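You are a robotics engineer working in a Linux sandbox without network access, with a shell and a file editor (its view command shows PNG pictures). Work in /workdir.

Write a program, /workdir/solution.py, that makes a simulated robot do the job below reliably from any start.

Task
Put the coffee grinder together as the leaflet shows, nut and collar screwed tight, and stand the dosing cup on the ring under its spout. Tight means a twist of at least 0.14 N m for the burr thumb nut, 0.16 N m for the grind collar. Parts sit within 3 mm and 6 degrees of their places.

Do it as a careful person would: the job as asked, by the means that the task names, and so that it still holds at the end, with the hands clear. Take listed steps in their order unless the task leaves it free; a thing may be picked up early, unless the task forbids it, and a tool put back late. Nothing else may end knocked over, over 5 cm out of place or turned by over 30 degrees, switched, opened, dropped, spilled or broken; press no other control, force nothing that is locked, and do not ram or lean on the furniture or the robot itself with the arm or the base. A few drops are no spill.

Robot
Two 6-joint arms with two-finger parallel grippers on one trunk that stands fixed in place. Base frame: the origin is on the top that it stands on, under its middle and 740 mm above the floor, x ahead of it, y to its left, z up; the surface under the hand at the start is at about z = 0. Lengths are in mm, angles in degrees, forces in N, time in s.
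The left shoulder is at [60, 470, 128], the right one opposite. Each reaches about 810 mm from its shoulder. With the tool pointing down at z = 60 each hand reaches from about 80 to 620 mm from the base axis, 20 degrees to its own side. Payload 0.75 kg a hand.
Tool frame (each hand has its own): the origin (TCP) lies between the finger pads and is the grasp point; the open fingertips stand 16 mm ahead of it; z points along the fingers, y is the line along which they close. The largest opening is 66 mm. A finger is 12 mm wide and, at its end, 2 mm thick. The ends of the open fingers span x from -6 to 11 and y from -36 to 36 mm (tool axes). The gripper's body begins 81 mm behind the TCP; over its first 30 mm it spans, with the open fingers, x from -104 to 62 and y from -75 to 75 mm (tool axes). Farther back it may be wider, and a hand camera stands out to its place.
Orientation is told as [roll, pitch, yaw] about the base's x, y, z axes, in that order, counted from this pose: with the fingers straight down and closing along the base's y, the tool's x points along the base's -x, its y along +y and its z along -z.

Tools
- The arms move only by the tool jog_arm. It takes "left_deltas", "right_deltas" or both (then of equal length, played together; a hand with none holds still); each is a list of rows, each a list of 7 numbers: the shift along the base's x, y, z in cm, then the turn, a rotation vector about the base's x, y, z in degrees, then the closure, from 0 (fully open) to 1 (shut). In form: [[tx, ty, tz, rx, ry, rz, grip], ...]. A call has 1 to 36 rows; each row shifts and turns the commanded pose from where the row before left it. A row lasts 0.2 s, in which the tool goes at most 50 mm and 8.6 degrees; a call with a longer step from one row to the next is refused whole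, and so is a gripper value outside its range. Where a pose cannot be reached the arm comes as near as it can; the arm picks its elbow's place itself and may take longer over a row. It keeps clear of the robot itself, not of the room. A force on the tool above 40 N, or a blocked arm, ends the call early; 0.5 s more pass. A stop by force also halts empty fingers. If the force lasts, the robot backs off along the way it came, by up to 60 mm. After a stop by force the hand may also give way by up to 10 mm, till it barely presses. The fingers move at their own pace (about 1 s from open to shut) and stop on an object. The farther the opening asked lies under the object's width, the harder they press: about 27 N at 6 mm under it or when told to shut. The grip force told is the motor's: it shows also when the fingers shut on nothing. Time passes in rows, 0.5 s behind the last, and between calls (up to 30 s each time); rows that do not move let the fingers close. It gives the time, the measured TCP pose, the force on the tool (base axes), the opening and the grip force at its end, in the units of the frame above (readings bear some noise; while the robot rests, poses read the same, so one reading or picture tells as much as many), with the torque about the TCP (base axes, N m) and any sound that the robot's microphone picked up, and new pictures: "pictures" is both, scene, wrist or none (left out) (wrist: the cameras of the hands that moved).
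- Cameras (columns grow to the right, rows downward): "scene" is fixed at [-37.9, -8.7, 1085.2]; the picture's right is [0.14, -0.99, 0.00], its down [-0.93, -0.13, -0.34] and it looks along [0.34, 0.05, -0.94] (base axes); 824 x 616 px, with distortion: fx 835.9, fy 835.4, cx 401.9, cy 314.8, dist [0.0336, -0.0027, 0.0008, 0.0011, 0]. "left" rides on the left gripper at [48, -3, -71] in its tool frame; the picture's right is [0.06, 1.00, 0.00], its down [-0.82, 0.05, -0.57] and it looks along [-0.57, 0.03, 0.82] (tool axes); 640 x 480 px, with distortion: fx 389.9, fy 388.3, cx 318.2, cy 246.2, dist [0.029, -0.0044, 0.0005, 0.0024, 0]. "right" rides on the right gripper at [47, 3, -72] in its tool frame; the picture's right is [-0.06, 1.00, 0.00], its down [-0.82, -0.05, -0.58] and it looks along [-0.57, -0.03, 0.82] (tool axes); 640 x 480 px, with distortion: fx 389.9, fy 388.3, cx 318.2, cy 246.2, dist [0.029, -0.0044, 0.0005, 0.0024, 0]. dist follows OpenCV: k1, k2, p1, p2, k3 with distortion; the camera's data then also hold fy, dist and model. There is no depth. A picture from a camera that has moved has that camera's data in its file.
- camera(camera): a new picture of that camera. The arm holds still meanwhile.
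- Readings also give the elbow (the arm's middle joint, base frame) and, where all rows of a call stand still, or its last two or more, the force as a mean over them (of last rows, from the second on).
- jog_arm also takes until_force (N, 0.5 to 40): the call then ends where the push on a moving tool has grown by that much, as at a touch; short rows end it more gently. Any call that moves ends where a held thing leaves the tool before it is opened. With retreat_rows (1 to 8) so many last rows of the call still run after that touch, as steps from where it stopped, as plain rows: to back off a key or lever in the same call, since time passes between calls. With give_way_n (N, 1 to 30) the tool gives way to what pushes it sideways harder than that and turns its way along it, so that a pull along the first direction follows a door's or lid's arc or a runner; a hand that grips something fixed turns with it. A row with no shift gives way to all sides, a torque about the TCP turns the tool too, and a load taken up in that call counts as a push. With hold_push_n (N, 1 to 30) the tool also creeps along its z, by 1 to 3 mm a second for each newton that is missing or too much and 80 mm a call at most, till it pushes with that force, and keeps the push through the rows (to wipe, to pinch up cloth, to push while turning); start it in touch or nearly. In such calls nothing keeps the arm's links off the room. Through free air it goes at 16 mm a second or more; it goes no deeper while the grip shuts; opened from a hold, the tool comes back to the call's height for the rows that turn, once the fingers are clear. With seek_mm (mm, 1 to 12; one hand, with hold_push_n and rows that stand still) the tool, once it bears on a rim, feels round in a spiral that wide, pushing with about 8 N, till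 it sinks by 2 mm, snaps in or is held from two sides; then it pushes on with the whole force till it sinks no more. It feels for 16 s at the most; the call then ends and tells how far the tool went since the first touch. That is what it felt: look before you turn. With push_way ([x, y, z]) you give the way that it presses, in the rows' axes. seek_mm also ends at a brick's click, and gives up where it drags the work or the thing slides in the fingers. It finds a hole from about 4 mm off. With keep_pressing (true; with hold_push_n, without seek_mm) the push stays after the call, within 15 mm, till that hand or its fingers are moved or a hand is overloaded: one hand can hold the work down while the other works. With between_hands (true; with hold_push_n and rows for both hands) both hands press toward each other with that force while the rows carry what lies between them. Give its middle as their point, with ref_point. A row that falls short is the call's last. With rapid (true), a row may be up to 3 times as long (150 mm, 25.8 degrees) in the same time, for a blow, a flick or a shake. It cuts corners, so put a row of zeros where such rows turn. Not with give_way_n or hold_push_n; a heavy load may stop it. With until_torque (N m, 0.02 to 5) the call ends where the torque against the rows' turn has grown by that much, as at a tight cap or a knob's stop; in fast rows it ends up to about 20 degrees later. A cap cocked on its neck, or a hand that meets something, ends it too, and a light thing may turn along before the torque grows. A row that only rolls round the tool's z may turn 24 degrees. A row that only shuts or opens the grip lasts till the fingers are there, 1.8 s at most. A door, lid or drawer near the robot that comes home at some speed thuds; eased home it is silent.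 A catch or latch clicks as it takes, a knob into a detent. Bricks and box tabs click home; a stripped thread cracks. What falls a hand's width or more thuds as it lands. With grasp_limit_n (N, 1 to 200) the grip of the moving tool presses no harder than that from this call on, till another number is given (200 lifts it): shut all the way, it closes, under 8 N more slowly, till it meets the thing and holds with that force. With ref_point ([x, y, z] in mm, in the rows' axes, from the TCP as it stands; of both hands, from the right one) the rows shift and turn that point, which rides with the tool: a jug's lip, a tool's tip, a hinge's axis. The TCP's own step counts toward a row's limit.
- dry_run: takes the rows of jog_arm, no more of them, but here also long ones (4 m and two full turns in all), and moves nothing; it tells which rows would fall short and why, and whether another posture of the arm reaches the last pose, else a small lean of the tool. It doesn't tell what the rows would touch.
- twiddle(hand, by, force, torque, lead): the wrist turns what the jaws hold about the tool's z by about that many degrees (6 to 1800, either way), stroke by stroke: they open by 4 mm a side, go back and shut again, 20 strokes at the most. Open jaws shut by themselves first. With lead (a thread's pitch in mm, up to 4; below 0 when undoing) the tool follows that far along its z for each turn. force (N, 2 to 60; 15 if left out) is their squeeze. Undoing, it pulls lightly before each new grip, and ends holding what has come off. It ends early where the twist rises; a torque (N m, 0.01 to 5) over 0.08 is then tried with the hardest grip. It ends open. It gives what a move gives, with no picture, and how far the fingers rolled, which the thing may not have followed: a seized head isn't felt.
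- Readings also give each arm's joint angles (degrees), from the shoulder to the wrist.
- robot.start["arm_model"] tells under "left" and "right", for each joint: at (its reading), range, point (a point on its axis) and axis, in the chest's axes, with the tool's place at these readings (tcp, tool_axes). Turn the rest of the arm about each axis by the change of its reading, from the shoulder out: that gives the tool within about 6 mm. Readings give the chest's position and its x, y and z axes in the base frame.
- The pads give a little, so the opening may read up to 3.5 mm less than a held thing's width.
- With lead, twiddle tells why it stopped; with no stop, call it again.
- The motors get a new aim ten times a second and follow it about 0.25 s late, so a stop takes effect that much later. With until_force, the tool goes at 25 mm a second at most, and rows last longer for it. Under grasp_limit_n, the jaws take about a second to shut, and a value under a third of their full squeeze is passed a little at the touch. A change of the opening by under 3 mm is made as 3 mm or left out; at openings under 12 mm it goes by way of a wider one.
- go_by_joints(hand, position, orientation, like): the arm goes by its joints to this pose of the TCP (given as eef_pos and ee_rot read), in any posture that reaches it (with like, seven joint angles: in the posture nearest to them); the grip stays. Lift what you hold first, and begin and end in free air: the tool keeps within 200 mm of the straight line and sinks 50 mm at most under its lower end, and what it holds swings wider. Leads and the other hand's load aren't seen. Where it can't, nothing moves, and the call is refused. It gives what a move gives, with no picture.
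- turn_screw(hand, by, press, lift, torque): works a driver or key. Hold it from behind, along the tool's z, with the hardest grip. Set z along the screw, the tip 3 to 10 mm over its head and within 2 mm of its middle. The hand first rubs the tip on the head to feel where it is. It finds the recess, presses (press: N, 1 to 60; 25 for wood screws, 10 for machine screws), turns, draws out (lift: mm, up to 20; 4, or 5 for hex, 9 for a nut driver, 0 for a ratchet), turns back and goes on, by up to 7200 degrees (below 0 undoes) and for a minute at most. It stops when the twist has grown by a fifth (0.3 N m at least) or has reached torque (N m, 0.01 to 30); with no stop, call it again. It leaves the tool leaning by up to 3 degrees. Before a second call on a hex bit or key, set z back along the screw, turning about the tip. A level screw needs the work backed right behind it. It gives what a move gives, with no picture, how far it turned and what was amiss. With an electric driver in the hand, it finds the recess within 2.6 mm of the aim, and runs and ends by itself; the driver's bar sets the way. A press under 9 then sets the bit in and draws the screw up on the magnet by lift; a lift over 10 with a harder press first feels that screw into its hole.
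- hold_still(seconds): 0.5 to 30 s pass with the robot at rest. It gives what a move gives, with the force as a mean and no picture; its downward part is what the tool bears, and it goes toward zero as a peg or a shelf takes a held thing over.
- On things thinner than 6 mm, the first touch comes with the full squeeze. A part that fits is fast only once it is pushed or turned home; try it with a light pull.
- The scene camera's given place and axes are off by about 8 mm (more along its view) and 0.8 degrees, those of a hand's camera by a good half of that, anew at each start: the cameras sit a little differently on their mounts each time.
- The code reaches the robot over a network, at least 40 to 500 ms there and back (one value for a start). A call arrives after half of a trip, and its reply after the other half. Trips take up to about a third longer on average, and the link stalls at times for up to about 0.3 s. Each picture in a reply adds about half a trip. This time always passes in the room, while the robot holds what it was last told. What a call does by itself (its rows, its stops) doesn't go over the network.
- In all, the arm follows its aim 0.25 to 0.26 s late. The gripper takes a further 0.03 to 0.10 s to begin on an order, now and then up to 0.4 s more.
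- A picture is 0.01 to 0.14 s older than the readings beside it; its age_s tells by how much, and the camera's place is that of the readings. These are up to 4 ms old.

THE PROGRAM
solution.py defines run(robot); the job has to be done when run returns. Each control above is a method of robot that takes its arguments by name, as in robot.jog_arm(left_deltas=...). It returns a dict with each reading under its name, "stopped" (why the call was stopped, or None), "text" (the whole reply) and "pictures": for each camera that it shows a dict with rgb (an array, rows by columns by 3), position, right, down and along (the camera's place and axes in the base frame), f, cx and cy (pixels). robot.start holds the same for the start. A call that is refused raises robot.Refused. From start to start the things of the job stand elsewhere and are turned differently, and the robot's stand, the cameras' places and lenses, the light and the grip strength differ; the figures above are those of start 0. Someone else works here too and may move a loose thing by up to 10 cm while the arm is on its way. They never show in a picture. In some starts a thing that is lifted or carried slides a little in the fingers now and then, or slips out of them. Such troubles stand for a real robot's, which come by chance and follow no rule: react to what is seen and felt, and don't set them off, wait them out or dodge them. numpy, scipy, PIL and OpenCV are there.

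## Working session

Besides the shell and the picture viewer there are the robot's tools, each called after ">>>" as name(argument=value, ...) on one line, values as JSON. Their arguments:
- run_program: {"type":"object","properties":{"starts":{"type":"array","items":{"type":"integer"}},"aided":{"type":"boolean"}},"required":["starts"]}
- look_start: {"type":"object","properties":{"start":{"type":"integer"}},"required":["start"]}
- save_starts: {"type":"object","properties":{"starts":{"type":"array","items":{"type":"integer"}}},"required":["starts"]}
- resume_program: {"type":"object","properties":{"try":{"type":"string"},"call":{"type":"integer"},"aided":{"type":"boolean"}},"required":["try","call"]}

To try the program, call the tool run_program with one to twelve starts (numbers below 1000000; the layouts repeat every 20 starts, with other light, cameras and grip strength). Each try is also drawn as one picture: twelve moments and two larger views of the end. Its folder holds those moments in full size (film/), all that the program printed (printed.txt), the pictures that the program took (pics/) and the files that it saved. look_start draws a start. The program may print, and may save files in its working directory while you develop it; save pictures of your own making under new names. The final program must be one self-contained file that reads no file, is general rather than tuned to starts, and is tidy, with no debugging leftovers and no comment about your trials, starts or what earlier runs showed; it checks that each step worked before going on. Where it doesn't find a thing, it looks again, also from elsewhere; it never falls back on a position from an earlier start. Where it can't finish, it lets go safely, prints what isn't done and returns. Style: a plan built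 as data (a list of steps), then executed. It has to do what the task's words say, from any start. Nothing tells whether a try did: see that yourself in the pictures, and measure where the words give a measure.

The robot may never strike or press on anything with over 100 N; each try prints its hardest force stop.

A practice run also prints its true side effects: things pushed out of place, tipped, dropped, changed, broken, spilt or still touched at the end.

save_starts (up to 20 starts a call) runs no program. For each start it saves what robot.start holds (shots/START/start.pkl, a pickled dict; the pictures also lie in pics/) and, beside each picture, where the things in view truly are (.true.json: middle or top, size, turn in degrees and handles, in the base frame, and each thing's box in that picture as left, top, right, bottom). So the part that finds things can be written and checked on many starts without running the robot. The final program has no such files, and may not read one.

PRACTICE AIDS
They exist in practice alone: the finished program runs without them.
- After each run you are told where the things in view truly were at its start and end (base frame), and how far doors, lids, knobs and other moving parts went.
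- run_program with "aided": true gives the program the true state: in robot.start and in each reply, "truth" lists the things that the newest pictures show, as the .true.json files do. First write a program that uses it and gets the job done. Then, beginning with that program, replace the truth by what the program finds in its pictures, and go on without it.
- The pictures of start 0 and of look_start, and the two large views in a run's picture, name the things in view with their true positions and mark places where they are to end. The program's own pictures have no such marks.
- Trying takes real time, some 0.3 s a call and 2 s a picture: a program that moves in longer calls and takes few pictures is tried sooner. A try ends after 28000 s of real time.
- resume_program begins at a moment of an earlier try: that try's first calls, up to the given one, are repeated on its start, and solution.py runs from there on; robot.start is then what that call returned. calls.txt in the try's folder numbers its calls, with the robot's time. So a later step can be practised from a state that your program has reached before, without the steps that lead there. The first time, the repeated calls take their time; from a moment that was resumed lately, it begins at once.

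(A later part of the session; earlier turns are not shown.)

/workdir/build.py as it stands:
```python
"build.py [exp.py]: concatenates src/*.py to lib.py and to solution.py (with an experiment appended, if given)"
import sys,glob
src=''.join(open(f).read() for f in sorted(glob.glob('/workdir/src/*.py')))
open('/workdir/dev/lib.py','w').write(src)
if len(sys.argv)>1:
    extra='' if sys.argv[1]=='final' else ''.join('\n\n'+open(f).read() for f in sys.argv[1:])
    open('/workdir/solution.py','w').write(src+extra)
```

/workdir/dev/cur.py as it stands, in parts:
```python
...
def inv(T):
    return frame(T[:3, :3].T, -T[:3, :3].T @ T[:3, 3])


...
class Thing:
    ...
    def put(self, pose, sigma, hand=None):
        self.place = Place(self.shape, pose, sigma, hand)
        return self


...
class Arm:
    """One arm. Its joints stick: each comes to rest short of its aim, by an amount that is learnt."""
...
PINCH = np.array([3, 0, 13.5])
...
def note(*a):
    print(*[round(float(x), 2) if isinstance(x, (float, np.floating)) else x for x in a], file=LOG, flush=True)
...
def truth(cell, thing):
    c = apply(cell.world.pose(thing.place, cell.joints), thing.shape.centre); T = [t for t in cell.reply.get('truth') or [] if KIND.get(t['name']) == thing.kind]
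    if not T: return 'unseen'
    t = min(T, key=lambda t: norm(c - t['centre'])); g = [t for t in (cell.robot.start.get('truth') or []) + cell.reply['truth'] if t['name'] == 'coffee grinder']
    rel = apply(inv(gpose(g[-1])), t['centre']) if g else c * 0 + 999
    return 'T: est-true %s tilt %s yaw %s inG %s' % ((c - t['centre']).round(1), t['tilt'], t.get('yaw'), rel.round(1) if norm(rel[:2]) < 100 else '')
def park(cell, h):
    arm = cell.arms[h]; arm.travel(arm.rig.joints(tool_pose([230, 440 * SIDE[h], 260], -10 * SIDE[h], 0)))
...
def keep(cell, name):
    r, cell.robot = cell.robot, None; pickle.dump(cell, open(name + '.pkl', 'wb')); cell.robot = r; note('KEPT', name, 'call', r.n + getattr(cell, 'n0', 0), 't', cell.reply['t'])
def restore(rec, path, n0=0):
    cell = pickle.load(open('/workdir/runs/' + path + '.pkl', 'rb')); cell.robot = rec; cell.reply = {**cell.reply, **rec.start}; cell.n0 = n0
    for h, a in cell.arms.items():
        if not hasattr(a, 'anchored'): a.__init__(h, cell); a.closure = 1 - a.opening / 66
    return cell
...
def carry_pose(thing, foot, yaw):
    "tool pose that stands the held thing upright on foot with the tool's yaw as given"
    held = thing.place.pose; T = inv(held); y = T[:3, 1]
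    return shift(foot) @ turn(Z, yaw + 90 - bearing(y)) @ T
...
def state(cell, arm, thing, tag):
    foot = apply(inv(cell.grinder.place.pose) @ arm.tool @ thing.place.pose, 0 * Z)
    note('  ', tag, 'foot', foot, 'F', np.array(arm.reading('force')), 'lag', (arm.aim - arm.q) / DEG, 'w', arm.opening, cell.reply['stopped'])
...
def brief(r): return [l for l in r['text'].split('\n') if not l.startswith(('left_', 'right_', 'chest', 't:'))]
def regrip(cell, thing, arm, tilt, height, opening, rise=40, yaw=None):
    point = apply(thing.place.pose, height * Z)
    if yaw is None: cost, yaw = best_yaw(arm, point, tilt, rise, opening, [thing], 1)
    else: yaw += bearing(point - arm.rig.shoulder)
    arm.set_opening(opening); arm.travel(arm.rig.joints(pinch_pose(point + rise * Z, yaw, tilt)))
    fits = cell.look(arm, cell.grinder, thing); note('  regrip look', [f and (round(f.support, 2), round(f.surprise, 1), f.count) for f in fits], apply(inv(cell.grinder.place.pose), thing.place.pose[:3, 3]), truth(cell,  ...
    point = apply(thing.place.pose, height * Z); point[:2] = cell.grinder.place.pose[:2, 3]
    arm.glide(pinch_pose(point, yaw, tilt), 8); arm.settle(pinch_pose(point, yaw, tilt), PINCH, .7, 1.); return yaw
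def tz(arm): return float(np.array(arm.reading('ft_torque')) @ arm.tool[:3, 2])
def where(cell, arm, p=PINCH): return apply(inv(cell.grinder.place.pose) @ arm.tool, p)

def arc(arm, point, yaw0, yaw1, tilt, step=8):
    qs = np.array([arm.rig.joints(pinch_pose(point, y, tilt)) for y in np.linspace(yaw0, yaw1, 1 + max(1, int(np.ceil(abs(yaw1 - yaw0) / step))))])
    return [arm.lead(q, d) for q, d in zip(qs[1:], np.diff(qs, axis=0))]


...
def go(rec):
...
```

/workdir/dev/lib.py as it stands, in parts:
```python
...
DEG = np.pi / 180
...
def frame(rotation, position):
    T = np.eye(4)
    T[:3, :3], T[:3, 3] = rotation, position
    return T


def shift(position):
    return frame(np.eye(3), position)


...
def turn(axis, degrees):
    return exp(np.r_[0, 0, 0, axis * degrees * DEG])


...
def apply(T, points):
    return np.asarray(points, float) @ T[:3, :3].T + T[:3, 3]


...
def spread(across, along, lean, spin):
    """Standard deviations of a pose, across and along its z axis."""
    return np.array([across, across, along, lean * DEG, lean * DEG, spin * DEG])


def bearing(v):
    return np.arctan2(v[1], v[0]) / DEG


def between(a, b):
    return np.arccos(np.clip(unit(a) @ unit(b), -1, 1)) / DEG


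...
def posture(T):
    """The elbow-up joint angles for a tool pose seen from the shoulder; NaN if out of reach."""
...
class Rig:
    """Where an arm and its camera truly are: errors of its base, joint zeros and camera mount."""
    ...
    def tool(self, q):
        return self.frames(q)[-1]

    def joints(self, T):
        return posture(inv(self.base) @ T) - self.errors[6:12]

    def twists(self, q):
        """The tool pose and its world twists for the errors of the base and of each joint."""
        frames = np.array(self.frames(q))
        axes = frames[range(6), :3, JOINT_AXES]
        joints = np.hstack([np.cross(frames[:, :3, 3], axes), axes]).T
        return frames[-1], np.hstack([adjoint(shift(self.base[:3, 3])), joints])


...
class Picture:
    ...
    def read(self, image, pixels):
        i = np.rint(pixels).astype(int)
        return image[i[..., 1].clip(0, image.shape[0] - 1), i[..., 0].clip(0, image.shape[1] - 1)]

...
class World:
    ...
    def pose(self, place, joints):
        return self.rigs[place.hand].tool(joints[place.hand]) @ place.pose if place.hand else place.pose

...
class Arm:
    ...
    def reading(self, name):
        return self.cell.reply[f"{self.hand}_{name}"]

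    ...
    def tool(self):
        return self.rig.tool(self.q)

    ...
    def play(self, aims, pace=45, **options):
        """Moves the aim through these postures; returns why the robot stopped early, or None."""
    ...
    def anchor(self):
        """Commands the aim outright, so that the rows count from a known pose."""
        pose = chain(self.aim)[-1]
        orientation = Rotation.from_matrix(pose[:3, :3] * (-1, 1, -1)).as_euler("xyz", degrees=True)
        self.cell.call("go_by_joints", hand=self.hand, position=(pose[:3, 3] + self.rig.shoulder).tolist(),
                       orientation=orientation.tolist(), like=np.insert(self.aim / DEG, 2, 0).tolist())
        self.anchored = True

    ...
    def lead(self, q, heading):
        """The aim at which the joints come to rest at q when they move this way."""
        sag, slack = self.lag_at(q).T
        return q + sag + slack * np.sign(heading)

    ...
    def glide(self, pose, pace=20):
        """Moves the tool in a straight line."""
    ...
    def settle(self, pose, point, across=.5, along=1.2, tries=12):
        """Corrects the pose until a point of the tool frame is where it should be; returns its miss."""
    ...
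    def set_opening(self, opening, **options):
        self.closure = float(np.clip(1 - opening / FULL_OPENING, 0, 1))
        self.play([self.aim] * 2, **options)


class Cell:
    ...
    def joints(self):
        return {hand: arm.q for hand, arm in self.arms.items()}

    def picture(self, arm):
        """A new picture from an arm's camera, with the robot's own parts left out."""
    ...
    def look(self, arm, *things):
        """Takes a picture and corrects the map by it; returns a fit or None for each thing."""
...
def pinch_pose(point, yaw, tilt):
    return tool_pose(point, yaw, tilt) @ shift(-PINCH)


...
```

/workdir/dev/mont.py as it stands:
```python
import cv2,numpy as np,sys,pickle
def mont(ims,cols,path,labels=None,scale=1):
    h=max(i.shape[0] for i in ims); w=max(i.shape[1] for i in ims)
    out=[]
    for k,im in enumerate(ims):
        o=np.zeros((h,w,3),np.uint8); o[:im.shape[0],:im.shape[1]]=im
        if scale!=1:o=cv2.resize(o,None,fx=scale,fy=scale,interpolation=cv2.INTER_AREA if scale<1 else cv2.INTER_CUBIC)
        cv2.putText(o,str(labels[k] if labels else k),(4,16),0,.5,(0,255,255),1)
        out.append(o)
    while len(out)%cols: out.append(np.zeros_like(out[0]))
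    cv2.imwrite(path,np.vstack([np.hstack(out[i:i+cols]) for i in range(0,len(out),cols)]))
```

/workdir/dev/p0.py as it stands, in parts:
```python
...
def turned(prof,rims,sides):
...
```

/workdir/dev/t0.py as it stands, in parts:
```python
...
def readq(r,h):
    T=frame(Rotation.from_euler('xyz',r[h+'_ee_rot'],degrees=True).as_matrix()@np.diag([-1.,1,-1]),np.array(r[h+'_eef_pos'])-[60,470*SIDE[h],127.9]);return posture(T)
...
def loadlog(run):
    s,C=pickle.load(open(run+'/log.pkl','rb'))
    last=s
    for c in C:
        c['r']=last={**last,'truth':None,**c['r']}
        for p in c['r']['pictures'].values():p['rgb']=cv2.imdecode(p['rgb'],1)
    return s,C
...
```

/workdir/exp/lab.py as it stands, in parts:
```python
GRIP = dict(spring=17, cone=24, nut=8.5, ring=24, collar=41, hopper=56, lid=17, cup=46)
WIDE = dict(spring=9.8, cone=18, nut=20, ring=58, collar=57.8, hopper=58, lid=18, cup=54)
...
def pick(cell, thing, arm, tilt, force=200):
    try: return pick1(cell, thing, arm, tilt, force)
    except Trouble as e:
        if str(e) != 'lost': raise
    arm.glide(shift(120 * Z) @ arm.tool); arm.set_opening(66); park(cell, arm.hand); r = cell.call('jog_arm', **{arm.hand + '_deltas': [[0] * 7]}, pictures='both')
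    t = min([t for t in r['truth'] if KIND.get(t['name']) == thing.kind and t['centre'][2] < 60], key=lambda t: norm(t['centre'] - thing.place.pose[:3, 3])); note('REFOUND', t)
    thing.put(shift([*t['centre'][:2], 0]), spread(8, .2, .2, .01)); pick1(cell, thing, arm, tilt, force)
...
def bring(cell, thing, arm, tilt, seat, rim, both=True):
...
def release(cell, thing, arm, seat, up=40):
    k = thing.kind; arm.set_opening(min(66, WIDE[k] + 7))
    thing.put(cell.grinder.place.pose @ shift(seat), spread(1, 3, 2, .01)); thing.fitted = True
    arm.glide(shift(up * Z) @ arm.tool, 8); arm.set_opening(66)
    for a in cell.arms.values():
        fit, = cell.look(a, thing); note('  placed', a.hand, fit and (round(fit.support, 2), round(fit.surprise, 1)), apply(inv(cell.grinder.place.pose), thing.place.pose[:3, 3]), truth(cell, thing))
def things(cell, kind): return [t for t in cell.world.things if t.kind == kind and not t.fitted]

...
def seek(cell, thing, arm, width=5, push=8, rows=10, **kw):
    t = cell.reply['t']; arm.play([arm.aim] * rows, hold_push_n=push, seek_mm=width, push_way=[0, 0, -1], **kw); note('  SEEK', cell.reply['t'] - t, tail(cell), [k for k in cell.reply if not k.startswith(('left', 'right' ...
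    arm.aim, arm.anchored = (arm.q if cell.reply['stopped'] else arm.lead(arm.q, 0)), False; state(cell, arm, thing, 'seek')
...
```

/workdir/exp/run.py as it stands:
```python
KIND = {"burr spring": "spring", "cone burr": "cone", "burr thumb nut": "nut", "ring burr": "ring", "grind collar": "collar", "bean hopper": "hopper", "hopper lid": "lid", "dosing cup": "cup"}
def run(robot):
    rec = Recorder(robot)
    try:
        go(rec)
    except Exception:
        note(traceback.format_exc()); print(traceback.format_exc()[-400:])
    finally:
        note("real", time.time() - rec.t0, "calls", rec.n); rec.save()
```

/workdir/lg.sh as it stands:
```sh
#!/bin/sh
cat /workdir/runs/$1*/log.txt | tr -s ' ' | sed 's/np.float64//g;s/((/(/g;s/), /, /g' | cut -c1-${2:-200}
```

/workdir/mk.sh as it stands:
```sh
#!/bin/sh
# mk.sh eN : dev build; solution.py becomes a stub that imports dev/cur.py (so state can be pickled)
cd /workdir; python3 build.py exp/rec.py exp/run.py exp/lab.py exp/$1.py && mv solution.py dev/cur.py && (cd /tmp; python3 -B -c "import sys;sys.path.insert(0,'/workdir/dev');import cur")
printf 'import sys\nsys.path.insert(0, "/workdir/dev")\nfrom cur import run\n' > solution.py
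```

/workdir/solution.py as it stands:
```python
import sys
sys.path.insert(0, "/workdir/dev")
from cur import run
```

```bash
cd /workdir
cat > exp/e8.py <<'E'
def pull(cell, arm, rise=8):
    z = arm.tool[2, 3]; q = arm.rig.joints(shift(rise * Z) @ arm.tool); arm.play([arm.lead(q, q - arm.q)] * 3, 4)
    note('  PULL rose', arm.tool[2, 3] - z, where(cell, arm), np.array(arm.reading('mean force')), arm.opening, brief(cell.reply)[1:]); return arm.tool[2, 3] - z
def go(rec):
    cell = restore(rec, '015_start0/nuthover', 220); L = cell.arms['left']; G = cell.grinder; R = cell.arms['right']
    t = [t for t in cell.world.things if t.kind == 'nut'][0]; L.closure = 1
    foot = lambda: t.place.pose[:3, 3]; b = bearing(G.place.pose[:3, 3] - L.rig.shoulder); tilt = between(L.tool[:3, 2], -Z)
    for off in (3, 2, 1.2, 0):
        L.play([L.lead(L.rig.joints(shift(25 * Z) @ L.tool), 0)], 8); L.anchor()
        at = lambda z: apply(G.place.pose, [off, 0, z]); yaw = b + 45
        L.glide(carry_pose(t, at(180), yaw)); cell.look(L, G, t); L.settle(carry_pose(t, at(172), yaw), foot(), .4, 1.)
        state(cell, L, t, 'OFF %s' % off); cell.picture(R); note('  ', truth(cell, t))
        L.play([L.aim] * 10, hold_push_n=5, push_way=[0, 0, -1]); note(brief(cell.reply)[1:]); state(cell, L, t, 'push'); cell.picture(R); note('  ', truth(cell, t))
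        T = L.tool; c = apply(T @ t.place.pose, 0 * Z); qs = np.array([L.rig.joints(shift(c) @ turn(Z, -a) @ shift(-c) @ T) for a in np.linspace(0, 90, 13)])
        L.aim = L.lead(qs[0], -L.rig.joints(shift(Z) @ T) + qs[0])
        L.play([L.lead(q, d) for q, d in zip(qs[1:], np.diff(qs, axis=0))], hold_push_n=4, push_way=[0, 0, -1]); note(brief(cell.reply)[1:], tz(L)); state(cell, L, t, 'turned'); cell.picture(R); note('  ', truth(cell, t))
        L.aim = L.lead(L.q, -L.rig.joints(shift(Z) @ L.tool) + L.q)
        rose = pull(cell, L, 12); cell.picture(R); note('  ', truth(cell, t))
        if rose < 3: break
    keep(cell, 'caught'); L.set_opening(30); t.put(G.place.pose @ shift(168 * Z), spread(1, 1, 1, .01))
    L.play([L.lead(L.rig.joints(shift(40 * Z) @ L.tool), 0)], 8); L.anchor(); yaw0 = regrip(cell, t, L, 30, 8, 30, yaw=55); total = 90; keep(cell, 'tilted')
    for k in range(26):
        point = apply(G.place.pose, (8 + max(161, 168.3 - total / 288)) * Z)
        if k:
            L.set_opening(30); L.play(arc(L, point, yaw0 - 110, yaw0, 30)); miss = where(cell, L); L.settle(pinch_pose(point, yaw0, 30), PINCH, .9, 1.3)
        else: miss = 0
        L.set_opening(0); out = []; pos = []
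        for y in (0, 55):
            L.play(arc(L, point, yaw0 - y, yaw0 - y - 55, 30)); out.append(tz(L)); pos.append(where(cell, L)); total += 55
        note(k, total, 'back', miss, 'tz', np.array(out), *pos, L.opening, np.array(L.reading('force')))
        if k % 3 == 0 or total > 2050: cell.picture(R); note('  ', truth(cell, t), [x for x in cell.reply['truth'] if 'coffee' in x['name']][0]['centre'])
        if total > 2400: break
    L.set_opening(30); L.glide(shift(50 * Z) @ L.tool); L.set_opening(66); t.put(G.place.pose @ shift(161 * Z), spread(1, 1, 1, .01)); t.fitted = True; park(cell, 'left'); park(cell, 'right'); keep(cell, 'nut')
E
./mk.sh e8
```

```text
(no output)
```

>>> resume_program(try="015_start0", call=220, aided=true)

```text
start 0: the program ran to its end; ended at 673 s after 175 calls; force stops 0; side effects: none; picture: runs/018_start0/film.png
truly, at the start (base frame, mm): coffee grinder middle [281.0, -39.0, 85.0], turned -88.0 degrees; burr spring middle [383.0, 88.0, 13.0], turned 110.0 degrees; burr spring middle [274.0, 100.0, 13.0], turned 157.0 degrees; burr spring middle [310.0, 175.0, 13.0], turned 147.0 degrees; cone burr middle [140.0, 113.0, 17.0], turned 33.0 degrees; ring burr middle [229.0, 424.0, 15.0], turned -87.0 degrees; bean hopper middle [499.0, -72.0, 34.0], turned 159.0 degrees; hopper lid middle [399.0, -363.0, 14.0], turned 127.0 degrees; dosing cup middle [483.0, -216.0, 29.0], turned 134.0 degrees; burr thumb nut middle [245.0, 135.0, 8.0], turned -128.0 degrees; grind collar middle [274.0, -246.0, 26.0], turned -84.0 degrees; spring block middle [370.0, 225.0, 8.0], turned -90.0 degrees; grinder leaflet middle [567.0, 273.0, 133.0], turned -100.0 degrees
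truly, at the end (base frame, mm): coffee grinder middle [281.0, -39.0, 85.0], turned -88.0 degrees; burr spring middle [333.0, -37.0, 146.0], turned 101.0 degrees; burr spring middle [296.0, -18.0, 146.0], turned 150.0 degrees; burr spring middle [298.0, -59.0, 146.0], turned 37.0 degrees; cone burr middle [309.0, -38.0, 144.0], turned -8.0 degrees; ring burr middle [229.0, 424.0, 15.0], turned -87.0 degrees; bean hopper middle [499.0, -72.0, 34.0], turned 159.0 degrees; hopper lid middle [399.0, -363.0, 14.0], turned 127.0 degrees; dosing cup middle [483.0, -216.0, 29.0], turned 134.0 degrees; burr thumb nut middle [315.0, -54.0, 157.0], turned 179.0 degrees; grind collar middle [274.0, -246.0, 26.0], turned -84.0 degrees; spring block middle [370.0, 225.0, 8.0], turned -90.0 degrees; grinder leaflet middle [567.0, 273.0, 133.0], turned -100.0 degrees
```

```bash
cd /workdir; ./lg.sh 018 200 | grep -v settle
```

```text
 OFF 3 foot [ 2.77 0.27 170.82] F [ 1.1 -5.4 8. ] lag [-0.08 -0.25 -0.57 0.07 0.07 -0.13] w 18.9 None
 T: est-true [0.5 0.7 0.3] tilt 2 yaw -114.0 inG [ 3. -0.1 178. ]
[]
 push foot [ 3.34 0.92 170.32] F [ 1.1 -5.4 7.8] lag [-0.02 -0.16 -0.95 -0.27 0.59 0.02] w 18.9 None
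 T: est-true [0. 0.2 0.8] tilt 0 yaw -114.0 inG [ 3. 0.9 177. ]
[] -0.02
 turned foot [ 9.7 -4.1 161.18] F [-7.4 8.1 3.9] lag [ 1.89 0.49 -3.82 -2.56 4.31 0.47] w 18.9 None
 T: est-true [-0. -1.2 -2.3] tilt 50 yaw 153.0 inG [ 7.9 -4.3 171. ]
 PULL rose -5.82 [ 14.57 -6.57 165.55] [-7.96 7.55 4.86] 18.9 []
 T: est-true [ 0.5 -1.5 -4.3] tilt 64 yaw 155.0 inG [ 11.8 -6.4 167. ]
KEPT caught call 235 t 377.2
 regrip look [(0.73, 1.1, 46, None] [ -0.01 0. 168. ] T: est-true [-5. 15.5 18.5] tilt 85 yaw 177.0 inG [ 15.2 4.5 157. ]
KEPT tilted call 243 t 390.2
0 200 back 0 tz [ 0.01 -0.01] [ -0. -0.01 175.26] [ -0.88 0.11 174.77] 0.0 [-8.9 12.4 -4.3]
 T: est-true [-5. 15.5 18.5] tilt 85 yaw 177.0 inG [ 15.2 4.5 157. ] [281.0, -39.0, 85.0]
1 310 back [ 0.16 -0.26 175.13] tz [ 0.03 -0.02] [ -0.48 -0.67 175.35] [ -0.11 -0. 174.5 ] 0.0 [-8.7 10.9 -5. ]
2 420 back [ 0.05 -0.66 175.13] tz [-0. -0.] [ 0.69 -1.02 174.97] [ -0.2 0.16 174.28] 0.0 [-9.1 12.2 -3.5]
3 530 back [ -0.52 -0.97 174.62] tz [-0.01 0.02] [ 0.71 -0.91 175.15] [ -0.58 0.53 173.89] 0.0 [-9. 11.4 -3.3]
 T: est-true [-5. 15.5 18.5] tilt 85 yaw 176.0 inG [ 15.2 4.5 157. ] [281.0, -39.0, 85.0]
4 640 back [ 0.61 0.34 173.11] tz [0. 0.01] [ 2.49 -2.36 175.49] [ 0.56 1.09 174.52] 0.0 [-9.3 12.1 -4.1]
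5 750 back [ 2. 0.66 173.22] tz [-0. -0.] [ -0.04 -0.17 174.96] [ -1.02 0.15 174.21] 0.0 [-9.3 12.4 -4.2]
6 860 back [ -0.95 -0.82 174.03] tz [ 0. -0.] [ -0.24 -0.19 174.88] [ -0.53 0.56 174.49] 0.0 [-8.3 11.5 -3.6]
 T: est-true [-5. 15.5 18.5] tilt 85 yaw 176.0 inG [ 15.2 4.5 157. ] [281.0, -39.0, 85.0]
7 970 back [ -0.54 -0.77 172.73] tz [-0.02 0.01] [ 0.76 -2.61 174.78] [ -0.74 0.26 174. ] 0.0 [-8.4 12.5 -3.1]
8 1080 back [ -0.46 -0.35 172.13] tz [ 0.02 -0.02] [ 0.06 -0.13 171.35] [ 0.46 -0.05 171.55] 7.2 [-9.2 9.4 0.4]
9 1190 back [ -0.96 -0.66 170.93] tz [ 0.01 -0.01] [ 1.11 -1.25 175.28] [ -0.39 0.75 174.3 ] 0.0 [-9. 12.4 -3.7]
 T: est-true [-5. 16.5 18.5] tilt 85 yaw 177.0 inG [ 16.2 4.5 157. ] [281.0, -39.0, 85.0]
10 1300 back [ 0.52 -1.42 173.94] tz [-0.02 0.02] [ 0.78 0.12 171.76] [ 1.03 -0.82 172.07] 7.2 [-8. 7.4 0.5]
11 1410 back [ -0.29 -0.7 173.62] tz [-0. -0.02] [ 1.89 -1.97 175.09] [ 0.01 -0.38 174.72] 0.0 [-9.2 12.2 -2.7]
12 1520 back [ -1.06 -1. 172.82] tz [ 0. -0.01] [ -1.55 -1.34 173.94] [ -1.99 -0. 184.62] 0.0 [-9.4 12.2 -5. ]
 T: est-true [-5. 16.5 18.5] tilt 85 yaw 178.0 inG [ 16.2 4.5 157. ] [281.0, -39.0, 85.0]
13 1630 back [ -0.97 0.61 184.74] tz [0.03 0.01] [ 0.26 -0.23 169.2 ] [ -0.18 0.14 169.57] 7.5 [-11.3 11.6 -5.2]
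14 1740 back [ -0.49 0.37 170.22] tz [ 0.03 -0.03] [ 0.67 -0.2 170.3 ] [ -0.21 -0.17 170.38] 7.5 [-9.6 13. 0.6]
15 1850 back [ -0.11 0.56 171.42] tz [0. 0.01] [ -0.24 -0.71 171.18] [ -0.03 1.37 174.37] 0.0 [ 6.7 -8.6 9.1]
 T: est-true [-5. 16.5 18.5] tilt 85 yaw 178.0 inG [ 16.2 4.5 157. ] [281.0, -39.0, 85.0]
16 1960 back [ -1.36 0.43 171.15] tz [ 0.02 -0.07] [ -2.11 -1.64 169.41] [ -1.03 0.69 169.51] 7.2 [-10.4 12.8 -1.5]
17 2070 back [ -0.44 -0.3 168.73] tz [-0. -0.07] [ -1.89 -1.25 168.81] [ -0.92 0.47 168.82] 7.2 [-10.9 11.5 -1.6]
 T: est-true [-5. 16.5 18.5] tilt 85 yaw 178.0 inG [ 16.2 4.5 157. ] [281.0, -39.0, 85.0]
18 2180 back [ 0.04 -0.82 168.43] tz [-0. -0.04] [ -2.31 -1.53 168.41] [ -1.44 0.87 168.62] 7.2 [-12.4 15. -1.2]
 T: est-true [-5. 16.5 18.5] tilt 85 yaw 179.0 inG [ 16.2 4.5 157. ] [281.0, -39.0, 85.0]
19 2290 back [ -0.1 -0.47 168.44] tz [ 0.02 -0.08] [ -2.12 -1.15 168.4 ] [ -1.22 0.55 168.3 ] 7.2 [-12. 14.3 -6.3]
 T: est-true [-5. 16.5 18.5] tilt 85 yaw 179.0 inG [ 16.2 4.5 157. ] [281.0, -39.0, 85.0]
20 2400 back [ -0.24 0.29 168.83] tz [-0.04 -0.03] [ -2.12 -1.41 169.11] [ -1.12 0.71 169.21] 7.2 [-10.5 15.9 -1.5]
 T: est-true [-5. 16.5 18.5] tilt 85 yaw 179.0 inG [ 16.2 4.5 157. ] [281.0, -39.0, 85.0]
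21 2510 back [ -0.19 0.14 168.04] tz [-0.05 -0.05] [ -2.17 -1.37 168.2 ] [ -1.06 0.64 168.32] 7.2 [-12.1 14.2 -3. ]
 T: est-true [-5. 16.5 18.5] tilt 85 yaw 179.0 inG [ 16.2 4.5 157. ] [281.0, -39.0, 85.0]
KEPT nut call 395 t 673.1
real 390.8 calls 175
```

```bash
cd /workdir
cat >> exp/lab.py <<'E'
def pull(cell, arm, rise=8):
    z = arm.tool[2, 3]; q = arm.rig.joints(shift(rise * Z) @ arm.tool); arm.play([arm.lead(q, q - arm.q)] * 3, 4)
    note('  PULL rose', arm.tool[2, 3] - z, where(cell, arm), np.array(arm.reading('mean force')), arm.opening, brief(cell.reply)[1:]); return arm.tool[2, 3] - z
def toward(arm, pose):
    q = arm.rig.joints(pose); arm.play([arm.lead(q, q - arm.q)] * 3, 4)
E
cat > exp/e9.py <<'E'
def go(rec):
    cell = restore(rec, '015_start0/nuthover', 220); L = cell.arms['left']; G = cell.grinder; R = cell.arms['right']
    t = [t for t in cell.world.things if t.kind == 'nut'][0]; L.closure = 1
    foot = lambda: t.place.pose[:3, 3]; b = bearing(G.place.pose[:3, 3] - L.rig.shoulder)
    for way in (turn(Z, 20)[:3, 0], turn(Z, 110)[:3, 0], turn(Z, 200)[:3, 0]):
        L.play([L.lead(L.rig.joints(shift(25 * Z) @ L.tool), 0)], 8); L.anchor()
        at = lambda off, z: apply(G.place.pose, off * way + z * Z); yaw = b
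        L.glide(carry_pose(t, at(2.6, 180), yaw)); cell.look(L, G, t); L.settle(carry_pose(t, at(2.6, 172), yaw), foot(), .4, 1.)
        state(cell, L, t, 'WAY %s' % way)
        for off, z in [(2.6, 170), (2.6, 168), (2.6, 166)] + [(o, 166) for o in (2.2, 1.8, 1.4, 1, .5, 0, -1, -2, -3, 0)]:
            toward(L, carry_pose(t, at(off, z), yaw)); p = apply(inv(G.place.pose) @ L.tool, foot()); cell.picture(R)
            note(off, z, 'at', p @ way, p @ np.cross(Z, way), p[2], np.array(L.reading('force')), truth(cell, t)[2:], brief(cell.reply))
        if pull(cell, L, 12) < 3: break
E
./mk.sh e9
```

```text
(no output)
```

>>> resume_program(try="015_start0", call=220, aided=true)

```text
start 0: the program ran to its end; ended at 483 s after 106 calls; force stops 0; side effects: gr nut is still touched; picture: runs/019_start0/film.png
truly, at the start (base frame, mm): coffee grinder middle [281.0, -39.0, 85.0], turned -88.0 degrees; burr spring middle [383.0, 88.0, 13.0], turned 110.0 degrees; burr spring middle [274.0, 100.0, 13.0], turned 157.0 degrees; burr spring middle [310.0, 175.0, 13.0], turned 147.0 degrees; cone burr middle [140.0, 113.0, 17.0], turned 33.0 degrees; ring burr middle [229.0, 424.0, 15.0], turned -87.0 degrees; bean hopper middle [499.0, -72.0, 34.0], turned 159.0 degrees; hopper lid middle [399.0, -363.0, 14.0], turned 127.0 degrees; dosing cup middle [483.0, -216.0, 29.0], turned 134.0 degrees; burr thumb nut middle [245.0, 135.0, 8.0], turned -128.0 degrees; grind collar middle [274.0, -246.0, 26.0], turned -84.0 degrees; spring block middle [370.0, 225.0, 8.0], turned -90.0 degrees; grinder leaflet middle [567.0, 273.0, 133.0], turned -100.0 degrees
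truly, at the end (base frame, mm): coffee grinder middle [282.0, -40.0, 85.0], turned -88.0 degrees; burr spring middle [334.0, -38.0, 146.0], turned 107.0 degrees; burr spring middle [297.0, -18.0, 146.0], turned 151.0 degrees; burr spring middle [299.0, -60.0, 146.0], turned 37.0 degrees; cone burr middle [310.0, -39.0, 144.0], turned -11.0 degrees; ring burr middle [229.0, 424.0, 15.0], turned -87.0 degrees; bean hopper middle [499.0, -72.0, 34.0], turned 159.0 degrees; hopper lid middle [399.0, -363.0, 14.0], turned 127.0 degrees; dosing cup middle [483.0, -216.0, 29.0], turned 134.0 degrees; burr thumb nut middle [309.0, -38.0, 187.0], turned -162.0 degrees; grind collar middle [274.0, -246.0, 26.0], turned -84.0 degrees; spring block middle [370.0, 225.0, 8.0], turned -90.0 degrees; grinder leaflet middle [567.0, 273.0, 133.0], turned -100.0 degrees
```

```bash
cd /workdir; ./lg.sh 019 200 | grep -v settle
```

```text
 WAY [0.94 0.34 0. ] foot [ 1.91 1.04 170.64] F [-1.1 3.1 2.7] lag [-0.04 -0.11 -1.06 0.02 0.35 -0.05] w 18.9 None
2.6 170 at 2.85 -0.14 170.54 [-0.4 1.9 5.7] est-true [-0. 0.9 0.1] tilt 1 yaw -159.0 inG [ 3. 0.9 178. ] ["right joints allow a turn about the tool's z of: [170.0, -180.0]"]
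2.6 168 at 4.55 -0.1 170.24 [ 3.3 -5.1 10.8] est-true [0.7 0.2 0.7] tilt 3 yaw -159.0 inG [ 4. 0.9 177. ] ["right joints allow a turn about the tool's z of: [170.0, -180.0]"]
2.6 166 at 4.87 -0.18 169.95 [ 2.6 -4.1 9. ] est-true [0.7 0. 0.5] tilt 5 yaw -160.0 inG [ 4. 0.9 177. ] ["right joints allow a turn about the tool's z of: [170.0, -180.0]"]
2.2 166 at 0.86 -0.33 169.24 [ 4. -8.2 1. ] est-true [ 1. 0.7 -0.1] tilt 7 yaw -173.0 inG [ -0. -1. 177.] ["right joints allow a turn about the tool's z of: [170.0, -180.0]"]
1.8 166 at 1.31 -0.55 169.05 [-2.1 1.7 11.9] est-true [ 1. 0.2 -0.4] tilt 6 yaw -172.0 inG [ -0. -1. 177.] ["right joints allow a turn about the tool's z of: [170.0, -180.0]"]
1.4 166 at 1.08 -0.42 168.35 [-3.8 6.1 10.4] est-true [ 1. 0.4 -0.1] tilt 0 yaw -172.0 inG [ -0. -1. 176.] ["right joints allow a turn about the tool's z of: [170.0, -180.0]"]
1 166 at 0.99 -0.39 168.35 [-4.1 7.4 7.7] est-true [ 1. 0.5 -0.1] tilt 0 yaw -172.0 inG [ -0. -1. 176.] ["right joints allow a turn about the tool's z of: [170.0, -180.0]"]
0.5 166 at 0.53 -0.26 168.25 [ 4.7 -8. 2.4] est-true [1.2 0. 0.1] tilt 0 yaw -172.0 inG [ -1. -0.9 176. ] ["right joints allow a turn about the tool's z of: [170.0, -180.0]"]
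0 166 at 0.56 -0.04 168.75 [ 3.9 -6.6 0.4] est-true [1.2 0.1 0.4] tilt 0 yaw -172.0 inG [ -1. -0.9 176. ] ["right joints allow a turn about the tool's z of: [170.0, -180.0]"]
-1 166 at 0.3 -0.1 168.34 [ 6.7 -13.7 2. ] est-true [ 0.9 0.2 -0. ] tilt 0 yaw -172.0 inG [ -1. -0.9 176. ] ["right joints allow a turn about the tool's z of: [170.0, -180.0]"]
-2 166 at 0.3 -0.3 168.46 [ 7.1 -15.3 3.3] est-true [ 0.8 0.2 -0. ] tilt 1 yaw -172.0 inG [ -1. -0.9 176. ] ["right joints allow a turn about the tool's z of: [170.0, -180.0]"]
-3 166 at 0.01 -0.65 168.45 [ 7.6 -15.2 -0.5] est-true [0.3 0.6 0.1] tilt 1 yaw -172.0 inG [ -0. -1. 176.] ["right joints allow a turn about the tool's z of: [170.0, -180.0]"]
0 166 at 0.67 -0.44 168.25 [-5.7 11.5 -2.9] est-true [ 0.9 0.6 -0.2] tilt 0 yaw -172.0 inG [ -0. -1. 176.] ["right joints allow a turn about the tool's z of: [170.0, -180.0]"]
 PULL rose 13.51 [ 1.97 -0.2 192. ] [-0.19 1.68 -5.89] 18.9 []
 WAY [-0.34 0.94 0. ] foot [ -1.06 2.87 171.84] F [ 0.2 0.5 -0.8] lag [-0.21 -1.29 -0.24 0.03 -0.35 -0.28] w 18.9 None
2.6 170 at 2.44 -0.51 169.85 [ 5.6 -12.2 2.8] est-true [ 0.4 0.2 -0.6] tilt 0 yaw -172.0 inG [ -1.9 2.1 178. ] ["right joints allow a turn about the tool's z of: [170.0, -180.0]"]
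2.6 168 at 2.29 -0.16 169.85 [-1.7 2.6 6. ] est-true [ 1.3 0.3 -0.6] tilt 0 yaw -172.0 inG [ -2. 1.1 178. ] ["right joints allow a turn about the tool's z of: [170.0, -180.0]"]
2.6 166 at 2.42 -0.38 169.85 [-4.8 9.6 3.3] est-true [ 0.3 0.1 -0.6] tilt 0 yaw -172.0 inG [ -1.9 2.1 178. ] ["right joints allow a turn about the tool's z of: [170.0, -180.0]"]
2.2 166 at 2.36 -1.36 169.65 [ 1.9 -1.3 9.7] est-true [ 0.6 0.1 -0.8] tilt 0 yaw -172.0 inG [ -0.9 2.1 178. ] ["right joints allow a turn about the tool's z of: [170.0, -180.0]"]
1.8 166 at 2.26 -1.36 169.65 [-2.8 6. 3.1] est-true [ 0.6 0.3 -0.8] tilt 0 yaw -171.0 inG [ -0.9 2.1 178. ] ["right joints allow a turn about the tool's z of: [170.0, -180.0]"]
1.4 166 at 2.2 -1.19 169.55 [ 2.9 -3.2 10.3] est-true [ 0.5 0.3 -0.9] tilt 0 yaw -171.0 inG [ -0.9 2.1 178. ] ["right joints allow a turn about the tool's z of: [170.0, -180.0]"]
1 166 at 2.18 -1.06 169.55 [0. 3.6 6.3] est-true [ 0.4 0.4 -0.9] tilt 0 yaw -171.0 inG [ -0.9 2.1 178. ] ["right joints allow a turn about the tool's z of: [170.0, -180.0]"]
0.5 166 at 2.09 -1.11 169.55 [1.9 1.4 7.3] est-true [ 0.3 0.3 -0.8] tilt 0 yaw -171.0 inG [ -0.9 2.1 178. ] ["right joints allow a turn about the tool's z of: [170.0, -180.0]"]
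0 166 at 2.03 -1.07 169.65 [ 2.9 -2.5 7.6] est-true [ 0.8 0.7 -0.6] tilt 0 yaw -169.0 inG [ -0. -1. 176.] ["right joints allow a turn about the tool's z of: [170.0, -180.0]"]
-1 166 at 0.03 -1.08 167.95 [ 4.5 -5.2 -0.8] est-true [ 0.4 0.7 -0.4] tilt 0 yaw -168.0 inG [ -0. -1. 176.] ["right joints allow a turn about the tool's z of: [170.0, -180.0]"]
-2 166 at 0.09 -0.86 167.86 [ 1.5 -1.2 8.2] est-true [ 0.4 0.8 -0.6] tilt 0 yaw -169.0 inG [ -0. -1. 176.] ["right joints allow a turn about the tool's z of: [170.0, -180.0]"]
-3 166 at 0.16 -0.98 167.85 [ 2.1 -0.7 8. ] est-true [ 0.5 0.7 -0.6] tilt 0 yaw -168.0 inG [ -0. -1. 176.] ["right joints allow a turn about the tool's z of: [170.0, -180.0]"]
0 166 at 0.1 -1.09 167.85 [-3.5 5.1 2.7] est-true [ 0.6 0.4 -0.6] tilt 0 yaw -169.0 inG [ -0. -1. 176.] ["right joints allow a turn about the tool's z of: [170.0, -180.0]"]
 PULL rose 11.5 [ 2.32 0.4 189.61] [-0.43 1.48 -5.57] 18.9 []
 WAY [-0.94 -0.34 0. ] foot [ -2.7 -1.02 170.92] F [-3.1 4.7 -5.3] lag [ 0.18 -1.35 -1.04 -0.13 0.31 0.16] w 18.9 None
2.6 170 at 1.96 -0.57 169.82 [ 6.9 -11.9 2.4] est-true [ 0.6 0.7 -0.6] tilt 0 yaw -169.0 inG [ -3.1 -1.9 178. ] ["right joints allow a turn about the tool's z of: [170.0, -180.0]"]
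2.6 168 at 1.98 -0.24 169.32 [ 6. -13.6 2.5] est-true [ 0.4 0.5 -1.1] tilt 0 yaw -169.0 inG [ -3.1 -1.9 178. ] ["right joints allow a turn about the tool's z of: [170.0, -180.0]"]
2.6 166 at 1.9 0.38 169.22 [-3.9 8.3 0. ] est-true [ 0.9 0.1 -1.3] tilt 0 yaw -169.0 inG [ -3.1 -2.9 178. ] ["right joints allow a turn about the tool's z of: [170.0, -180.0]"]
2.2 166 at 1.76 0.4 169.22 [-4.8 9.9 -2.5] est-true [ 1. 1. -1.3] tilt 0 yaw -168.0 inG [ -2.1 -2.9 178. ] ["right joints allow a turn about the tool's z of: [170.0, -180.0]"]
1.8 166 at 1.72 0.35 169.22 [-2.4 3.7 4.5] est-true [ 1.1 0.9 -1.3] tilt 0 yaw -168.0 inG [ -2.1 -2.9 178. ] ["right joints allow a turn about the tool's z of: [170.0, -180.0]"]
1.4 166 at 0.6 -0.28 168.42 [-1.6 3.9 6.2] est-true [ 0. 1.2 -0.1] tilt 0 yaw -161.0 inG [ -0. -1. 176.] ["right joints allow a turn about the tool's z of: [170.0, -180.0]"]
1 166 at 0.64 -0.23 168.42 [-2.4 8.3 -0.3] est-true [-0. 1.2 -0.1] tilt 0 yaw -161.0 inG [ -0. -1. 176.] ["right joints allow a turn about the tool's z of: [170.0, -180.0]"]
0.5 166 at 0.64 -0.33 168.41 [-3.3 8.7 2.7] est-true [ 0.1 2.2 -0.1] tilt 0 yaw -161.0 inG [ 1. -1. 176.] ["right joints allow a turn about the tool's z of: [170.0, -180.0]"]
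0 166 at 0.55 -0.29 168.51 [-6.1 14. -0.4] est-true [0.1 2.1 0. ] tilt 0 yaw -161.0 inG [ -0. -1. 176.] ["right joints allow a turn about the tool's z of: [170.0, -180.0]"]
-1 166 at 0.59 -0.24 168.51 [-8.1 18.1 -2.4] est-true [0. 2.1 0. ] tilt 0 yaw -161.0 inG [ -0. -1. 176.] ["right joints allow a turn about the tool's z of: [170.0, -180.0]"]
-2 166 at -1.04 0.53 168.61 [-8.5 18.3 -1.8] est-true [-0.1 1.2 -0.8] tilt 1 yaw -161.0 inG [ 1. -1. 177.] ["right joints allow a turn about the tool's z of: [170.0, -180.0]"]
-3 166 at -1.53 0.48 168.91 [-2.9 5.2 10.5] est-true [ 0.1 1.9 -0.6] tilt 1 yaw -161.0 inG [ 1. -1. 177.] ["right joints allow a turn about the tool's z of: [170.0, -180.0]"]
0 166 at 0.54 -0.18 168.32 [ 3.5 -8.9 1.6] est-true [-0. 2.1 -0.2] tilt 0 yaw -161.0 inG [ -0. -1. 176.] ["right joints allow a turn about the tool's z of: [170.0, -180.0]"]
 PULL rose 10.31 [ -0.19 -0.14 188.8 ] [ 0.5 -0.16 -5.97] 18.9 []
real 253.6 calls 106
```

```bash
cd /workdir
cat > dev/s1.py <<'E'
from t0 import *
import glob
def track(run,h):
    s,C=loadlog(glob.glob('/workdir/runs/'+run+'*')[0]);T=None;out=[];rig=Rig(h)
    for c in C:
        kw,r=c['kw'],c['r']
        if c['name']=='go_by_joints' and kw['hand']==h:
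            T=frame(Rotation.from_euler('xyz',kw['orientation'],degrees=True).as_matrix()*(-1,1,-1),np.array(kw['position'])-rig.shoulder)
        elif h+'_deltas' in kw and T is not None:
            if 'hold_push_n' in kw or r['stopped']: T=None;continue
            for row in kw[h+'_deltas']: T=frame(Rotation.from_rotvec(row[3:6],degrees=True).as_matrix()@T[:3,:3],T[:3,3]+10*np.array(row[:3]))
        else: continue
        q=readq(r,h);tool,tw=rig.twists(q);tw=tw[:,6:]
        F=np.array(r[h+'_force']);M=np.array(r[h+'_ft_torque'])
        tau=(tw[:3].T+np.cross(tw[3:].T,tool[:3,3]))@F/1000+tw[3:].T@M
        out.append((q,(posture(T)-q)/DEG,tau))
    return [np.array(x) for x in zip(*out)]
for run,h in (('017','right'),('018','left'),('019','left')):
    q,lag,tau=track(run,h);print(run,len(q))
    for j in range(6):
        A=np.c_[tau[:,j],np.ones(len(q))];x=np.linalg.lstsq(A,lag[:,j],rcond=None)[0];print(' J',j+1,'lag=',x,'res',(lag[:,j]-A@x).std().round(2),'tau sd',tau[:,j].std().round(2),'range',np.percentile(tau[:,j],[3,97]),'corr',np.corrcoef(tau[:,j],lag[:,j])[0,1].round(2))
E
python3 dev/s1.py
```

```text
017 68
 J 1 lag= [-0.22 -0.  ] res 0.11 tau sd 0.51 range [-1.07  0.91] corr -0.72
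 J 2 lag= [-0.31 -1.32] res 0.71 tau sd 1.79 range [-4.94  2.11] corr -0.62
 J 3 lag= [-0.03 -0.31] res 0.2 tau sd 2.23 range [-4.22  3.22] corr -0.29
 J 4 lag= [-0.48  0.01] res 0.12 tau sd 0.19 range [-0.38  0.36] corr -0.59
 J 5 lag= [-0.05 -0.12] res 0.23 tau sd 1.89 range [-3.14  3.58] corr -0.38
 J 6 lag= [-4.19  0.1 ] res 0.21 tau sd 0.08 range [-0.22  0.03] corr -0.85
018 92
 J 1 lag= [-0.09  0.14] res 0.2 tau sd 1.14 range [-2.06  1.79] corr -0.44
 J 2 lag= [ 0.07 -1.01] res 1.05 tau sd 1.25 range [-1.96  2.29] corr 0.08
 J 3 lag= [-0.14 -0.59] res 0.4 tau sd 2.9 range [-3.85  4.01] corr -0.72
 J 4 lag= [-0.41 -0.02] res 0.29 tau sd 0.24 range [-0.39  0.37] corr -0.31
 J 5 lag= [0.12 0.17] res 0.34 tau sd 2.2 range [-3.3   2.98] corr 0.63
 J 6 lag= [-4.07  0.25] res 0.31 tau sd 0.03 range [-0.04  0.06] corr -0.32
019 66
 J 1 lag= [-0.22 -0.04] res 0.11 tau sd 0.49 range [-0.72  0.91] corr -0.71
 J 2 lag= [-0.23 -1.24] res 0.84 tau sd 2.54 range [-6.    2.89] corr -0.57
 J 3 lag= [-0.12 -0.33] res 0.29 tau sd 2.81 range [-4.71  4.38] corr -0.76
 J 4 lag= [-0.1   0.01] res 0.15 tau sd 0.15 range [-0.23  0.31] corr -0.1
 J 5 lag= [ 0.01 -0.16] res 0.35 tau sd 1.73 range [-2.82  3.05] corr 0.03
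 J 6 lag= [-3.61 -0.06] res 0.19 tau sd 0.03 range [-0.06  0.06] corr -0.52
```

```bash
cd /workdir; python3 - <<'E'
s=open('dev/s1.py').read()
s=s.replace("tau=(tw[:3].T+np.cross(tw[3:].T,tool[:3,3]))@F/1000+tw[3:].T@M","tau=(tw[:3].T+np.cross(tw[3:].T,tool[:3,3]-199.8*tool[:3,2]))@F/1000+tw[3:].T@M")
open('dev/s1.py','w').write(s)
E
python3 dev/s1.py
```

```text
017 68
 J 1 lag= [-0.23  0.01] res 0.11 tau sd 0.48 range [-0.98  0.83] corr -0.72
 J 2 lag= [-0.3  -1.53] res 0.38 tau sd 2.74 range [-5.68  2.89] corr -0.91
 J 3 lag= [ 0.03 -0.3 ] res 0.21 tau sd 0.98 range [-2.79  0.98] corr 0.14
 J 4 lag= [ 0.04 -0.01] res 0.15 tau sd 0.08 range [-0.11  0.16] corr 0.02
 J 5 lag= [-0.12 -0.15] res 0.25 tau sd 0.24 range [-0.35  0.49] corr -0.11
 J 6 lag= [-4.19  0.1 ] res 0.21 tau sd 0.08 range [-0.22  0.03] corr -0.85
018 92
 J 1 lag= [-0.36  0.12] res 0.19 tau sd 0.35 range [-0.86  0.44] corr -0.55
 J 2 lag= [-0.51 -1.06] res 0.51 tau sd 1.79 range [-3.35  2.82] corr -0.88
 J 3 lag= [-0.39 -0.61] res 0.48 tau sd 0.81 range [-1.13  1.23] corr -0.55
 J 4 lag= [-3.25 -0.  ] res 0.24 tau sd 0.06 range [-0.1  0.1] corr -0.61
 J 5 lag= [-1.09  0.21] res 0.34 tau sd 0.25 range [-0.31  0.33] corr -0.62
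 J 6 lag= [-4.07  0.25] res 0.31 tau sd 0.03 range [-0.04  0.06] corr -0.32
019 66
 J 1 lag= [-0.26 -0.04] res 0.11 tau sd 0.41 range [-0.57  0.77] corr -0.71
 J 2 lag= [-0.35 -1.32] res 0.43 tau sd 2.66 range [-5.72  2.73] corr -0.9
 J 3 lag= [-0.24 -0.38] res 0.31 tau sd 1.34 range [-3.1   1.49] corr -0.72
 J 4 lag= [-0.69  0.  ] res 0.15 tau sd 0.05 range [-0.1   0.07] corr -0.24
 J 5 lag= [-0.68 -0.12] res 0.3 tau sd 0.26 range [-0.37  0.4 ] corr -0.5
 J 6 lag= [-3.61 -0.06] res 0.19 tau sd 0.03 range [-0.06  0.06] corr -0.52
```

```bash
cd /workdir; tail -2 runs/017_start0/calls.txt; sed -i 's/ring=24, collar=41/ring=25.5, collar=44/' exp/lab.py; cat > exp/e10.py <<'E'
def go(rec):
    cell = restore(rec, '017_start0/grip', 458); L = cell.arms['left']; G = cell.grinder; R = cell.arms['right']
    R.aim = R.lead(R.q, 0); R.anchored = False; R.set_opening(30); R.play([R.lead(R.rig.joints(shift(50 * Z) @ R.tool), 0)], 10); R.set_opening(66)
    t = [t for t in cell.world.things if t.kind == 'nut'][0]; t.put(G.place.pose @ shift(161 * Z), spread(1, 1, 1, .01)); t.fitted = True
    park(cell, 'right'); keep(cell, 'nut')
    t = things(cell, 'ring')[0]; pick(cell, t, L, 20); seat = 138.8 * Z
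    yaw, at = bring(cell, t, L, 20, seat, 176); keep(cell, 'ringhover'); foot = lambda: t.place.pose[:3, 3]
    L.glide(carry_pose(t, at(151), yaw), 5); cell.look(L, G, t); L.settle(carry_pose(t, at(148.5), yaw), foot(), .5, 1); state(cell, L, t, 'over'); cell.picture(R); note(truth(cell, t))
    seek(cell, t, L, 4, 4); cell.picture(R); note(truth(cell, t))
    release(cell, t, L, seat); park(cell, 'left'); keep(cell, 'ring')
    t = things(cell, 'collar')[0]; pick(cell, t, R, 0); seat = 143 * Z
    yaw, at = bring(cell, t, R, 0, seat, 172); keep(cell, 'collarhover')
    R.glide(carry_pose(t, at(151), yaw), 5); cell.look(R, G, t); R.settle(carry_pose(t, at(148.5), yaw), foot(), .5, 1); state(cell, R, t, 'over'); cell.picture(L); note(truth(cell, t))
    for z in (146, 143, 140, 137):
        toward(R, carry_pose(t, at(z), yaw)); state(cell, R, t, z); cell.picture(L); note(truth(cell, t))
    keep(cell, 'collaron')
E
./mk.sh e10
```

```text
457 725.7 s jog_arm
458 726.9 s jog_arm
```

>>> resume_program(try="017_start0", call=458, aided=true)

```text
start 0: the program ran to its end; ended at 742 s after 8 calls; force stops 0; side effects: none; picture: runs/020_start0/film.png
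truly, at the start (base frame, mm): coffee grinder middle [281.0, -39.0, 85.0], turned -88.0 degrees; burr spring middle [383.0, 88.0, 13.0], turned 110.0 degrees; burr spring middle [274.0, 100.0, 13.0], turned 157.0 degrees; burr spring middle [310.0, 175.0, 13.0], turned 147.0 degrees; cone burr middle [140.0, 113.0, 17.0], turned 33.0 degrees; ring burr middle [229.0, 424.0, 15.0], turned -87.0 degrees; bean hopper middle [499.0, -72.0, 34.0], turned 159.0 degrees; hopper lid middle [399.0, -363.0, 14.0], turned 127.0 degrees; dosing cup middle [483.0, -216.0, 29.0], turned 134.0 degrees; burr thumb nut middle [245.0, 135.0, 8.0], turned -128.0 degrees; grind collar middle [274.0, -246.0, 26.0], turned -84.0 degrees; spring block middle [370.0, 225.0, 8.0], turned -90.0 degrees; grinder leaflet middle [567.0, 273.0, 133.0], turned -100.0 degrees
truly, at the end (base frame, mm): coffee grinder middle [281.0, -39.0, 85.0], turned -88.0 degrees; burr spring middle [333.0, -37.0, 146.0], turned 102.0 degrees; burr spring middle [296.0, -18.0, 146.0], turned 148.0 degrees; burr spring middle [298.0, -60.0, 146.0], turned 36.0 degrees; cone burr middle [309.0, -38.0, 144.0], turned -10.0 degrees; ring burr middle [229.0, 424.0, 15.0], turned -87.0 degrees; bean hopper middle [499.0, -72.0, 34.0], turned 159.0 degrees; hopper lid middle [399.0, -363.0, 14.0], turned 127.0 degrees; dosing cup middle [483.0, -216.0, 29.0], turned 134.0 degrees; burr thumb nut middle [309.0, -38.0, 168.0], turned -165.0 degrees; grind collar middle [274.0, -246.0, 26.0], turned -84.0 degrees; spring block middle [370.0, 225.0, 8.0], turned -90.0 degrees
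round(fit.surprise, 1)), thing.place.pose[:3, 3], truth(cell, thing))
           ~~~~~~~~~~^^^^^^^
  File "/workdir/dev/cur.py", line 849, in travel
    self.move(self.room().route(self.q, goal))
    ~~~~~~~~~^^^^^^^^^^^^^^^^^^^^^^^^^^^^^^^^^
  File "/workdir/dev/cur.py", line 840, in move
    raise Trouble(f"the {self.hand} arm stopped: {stopped}")
cur.Trouble: the left arm stopped: out of reach
```

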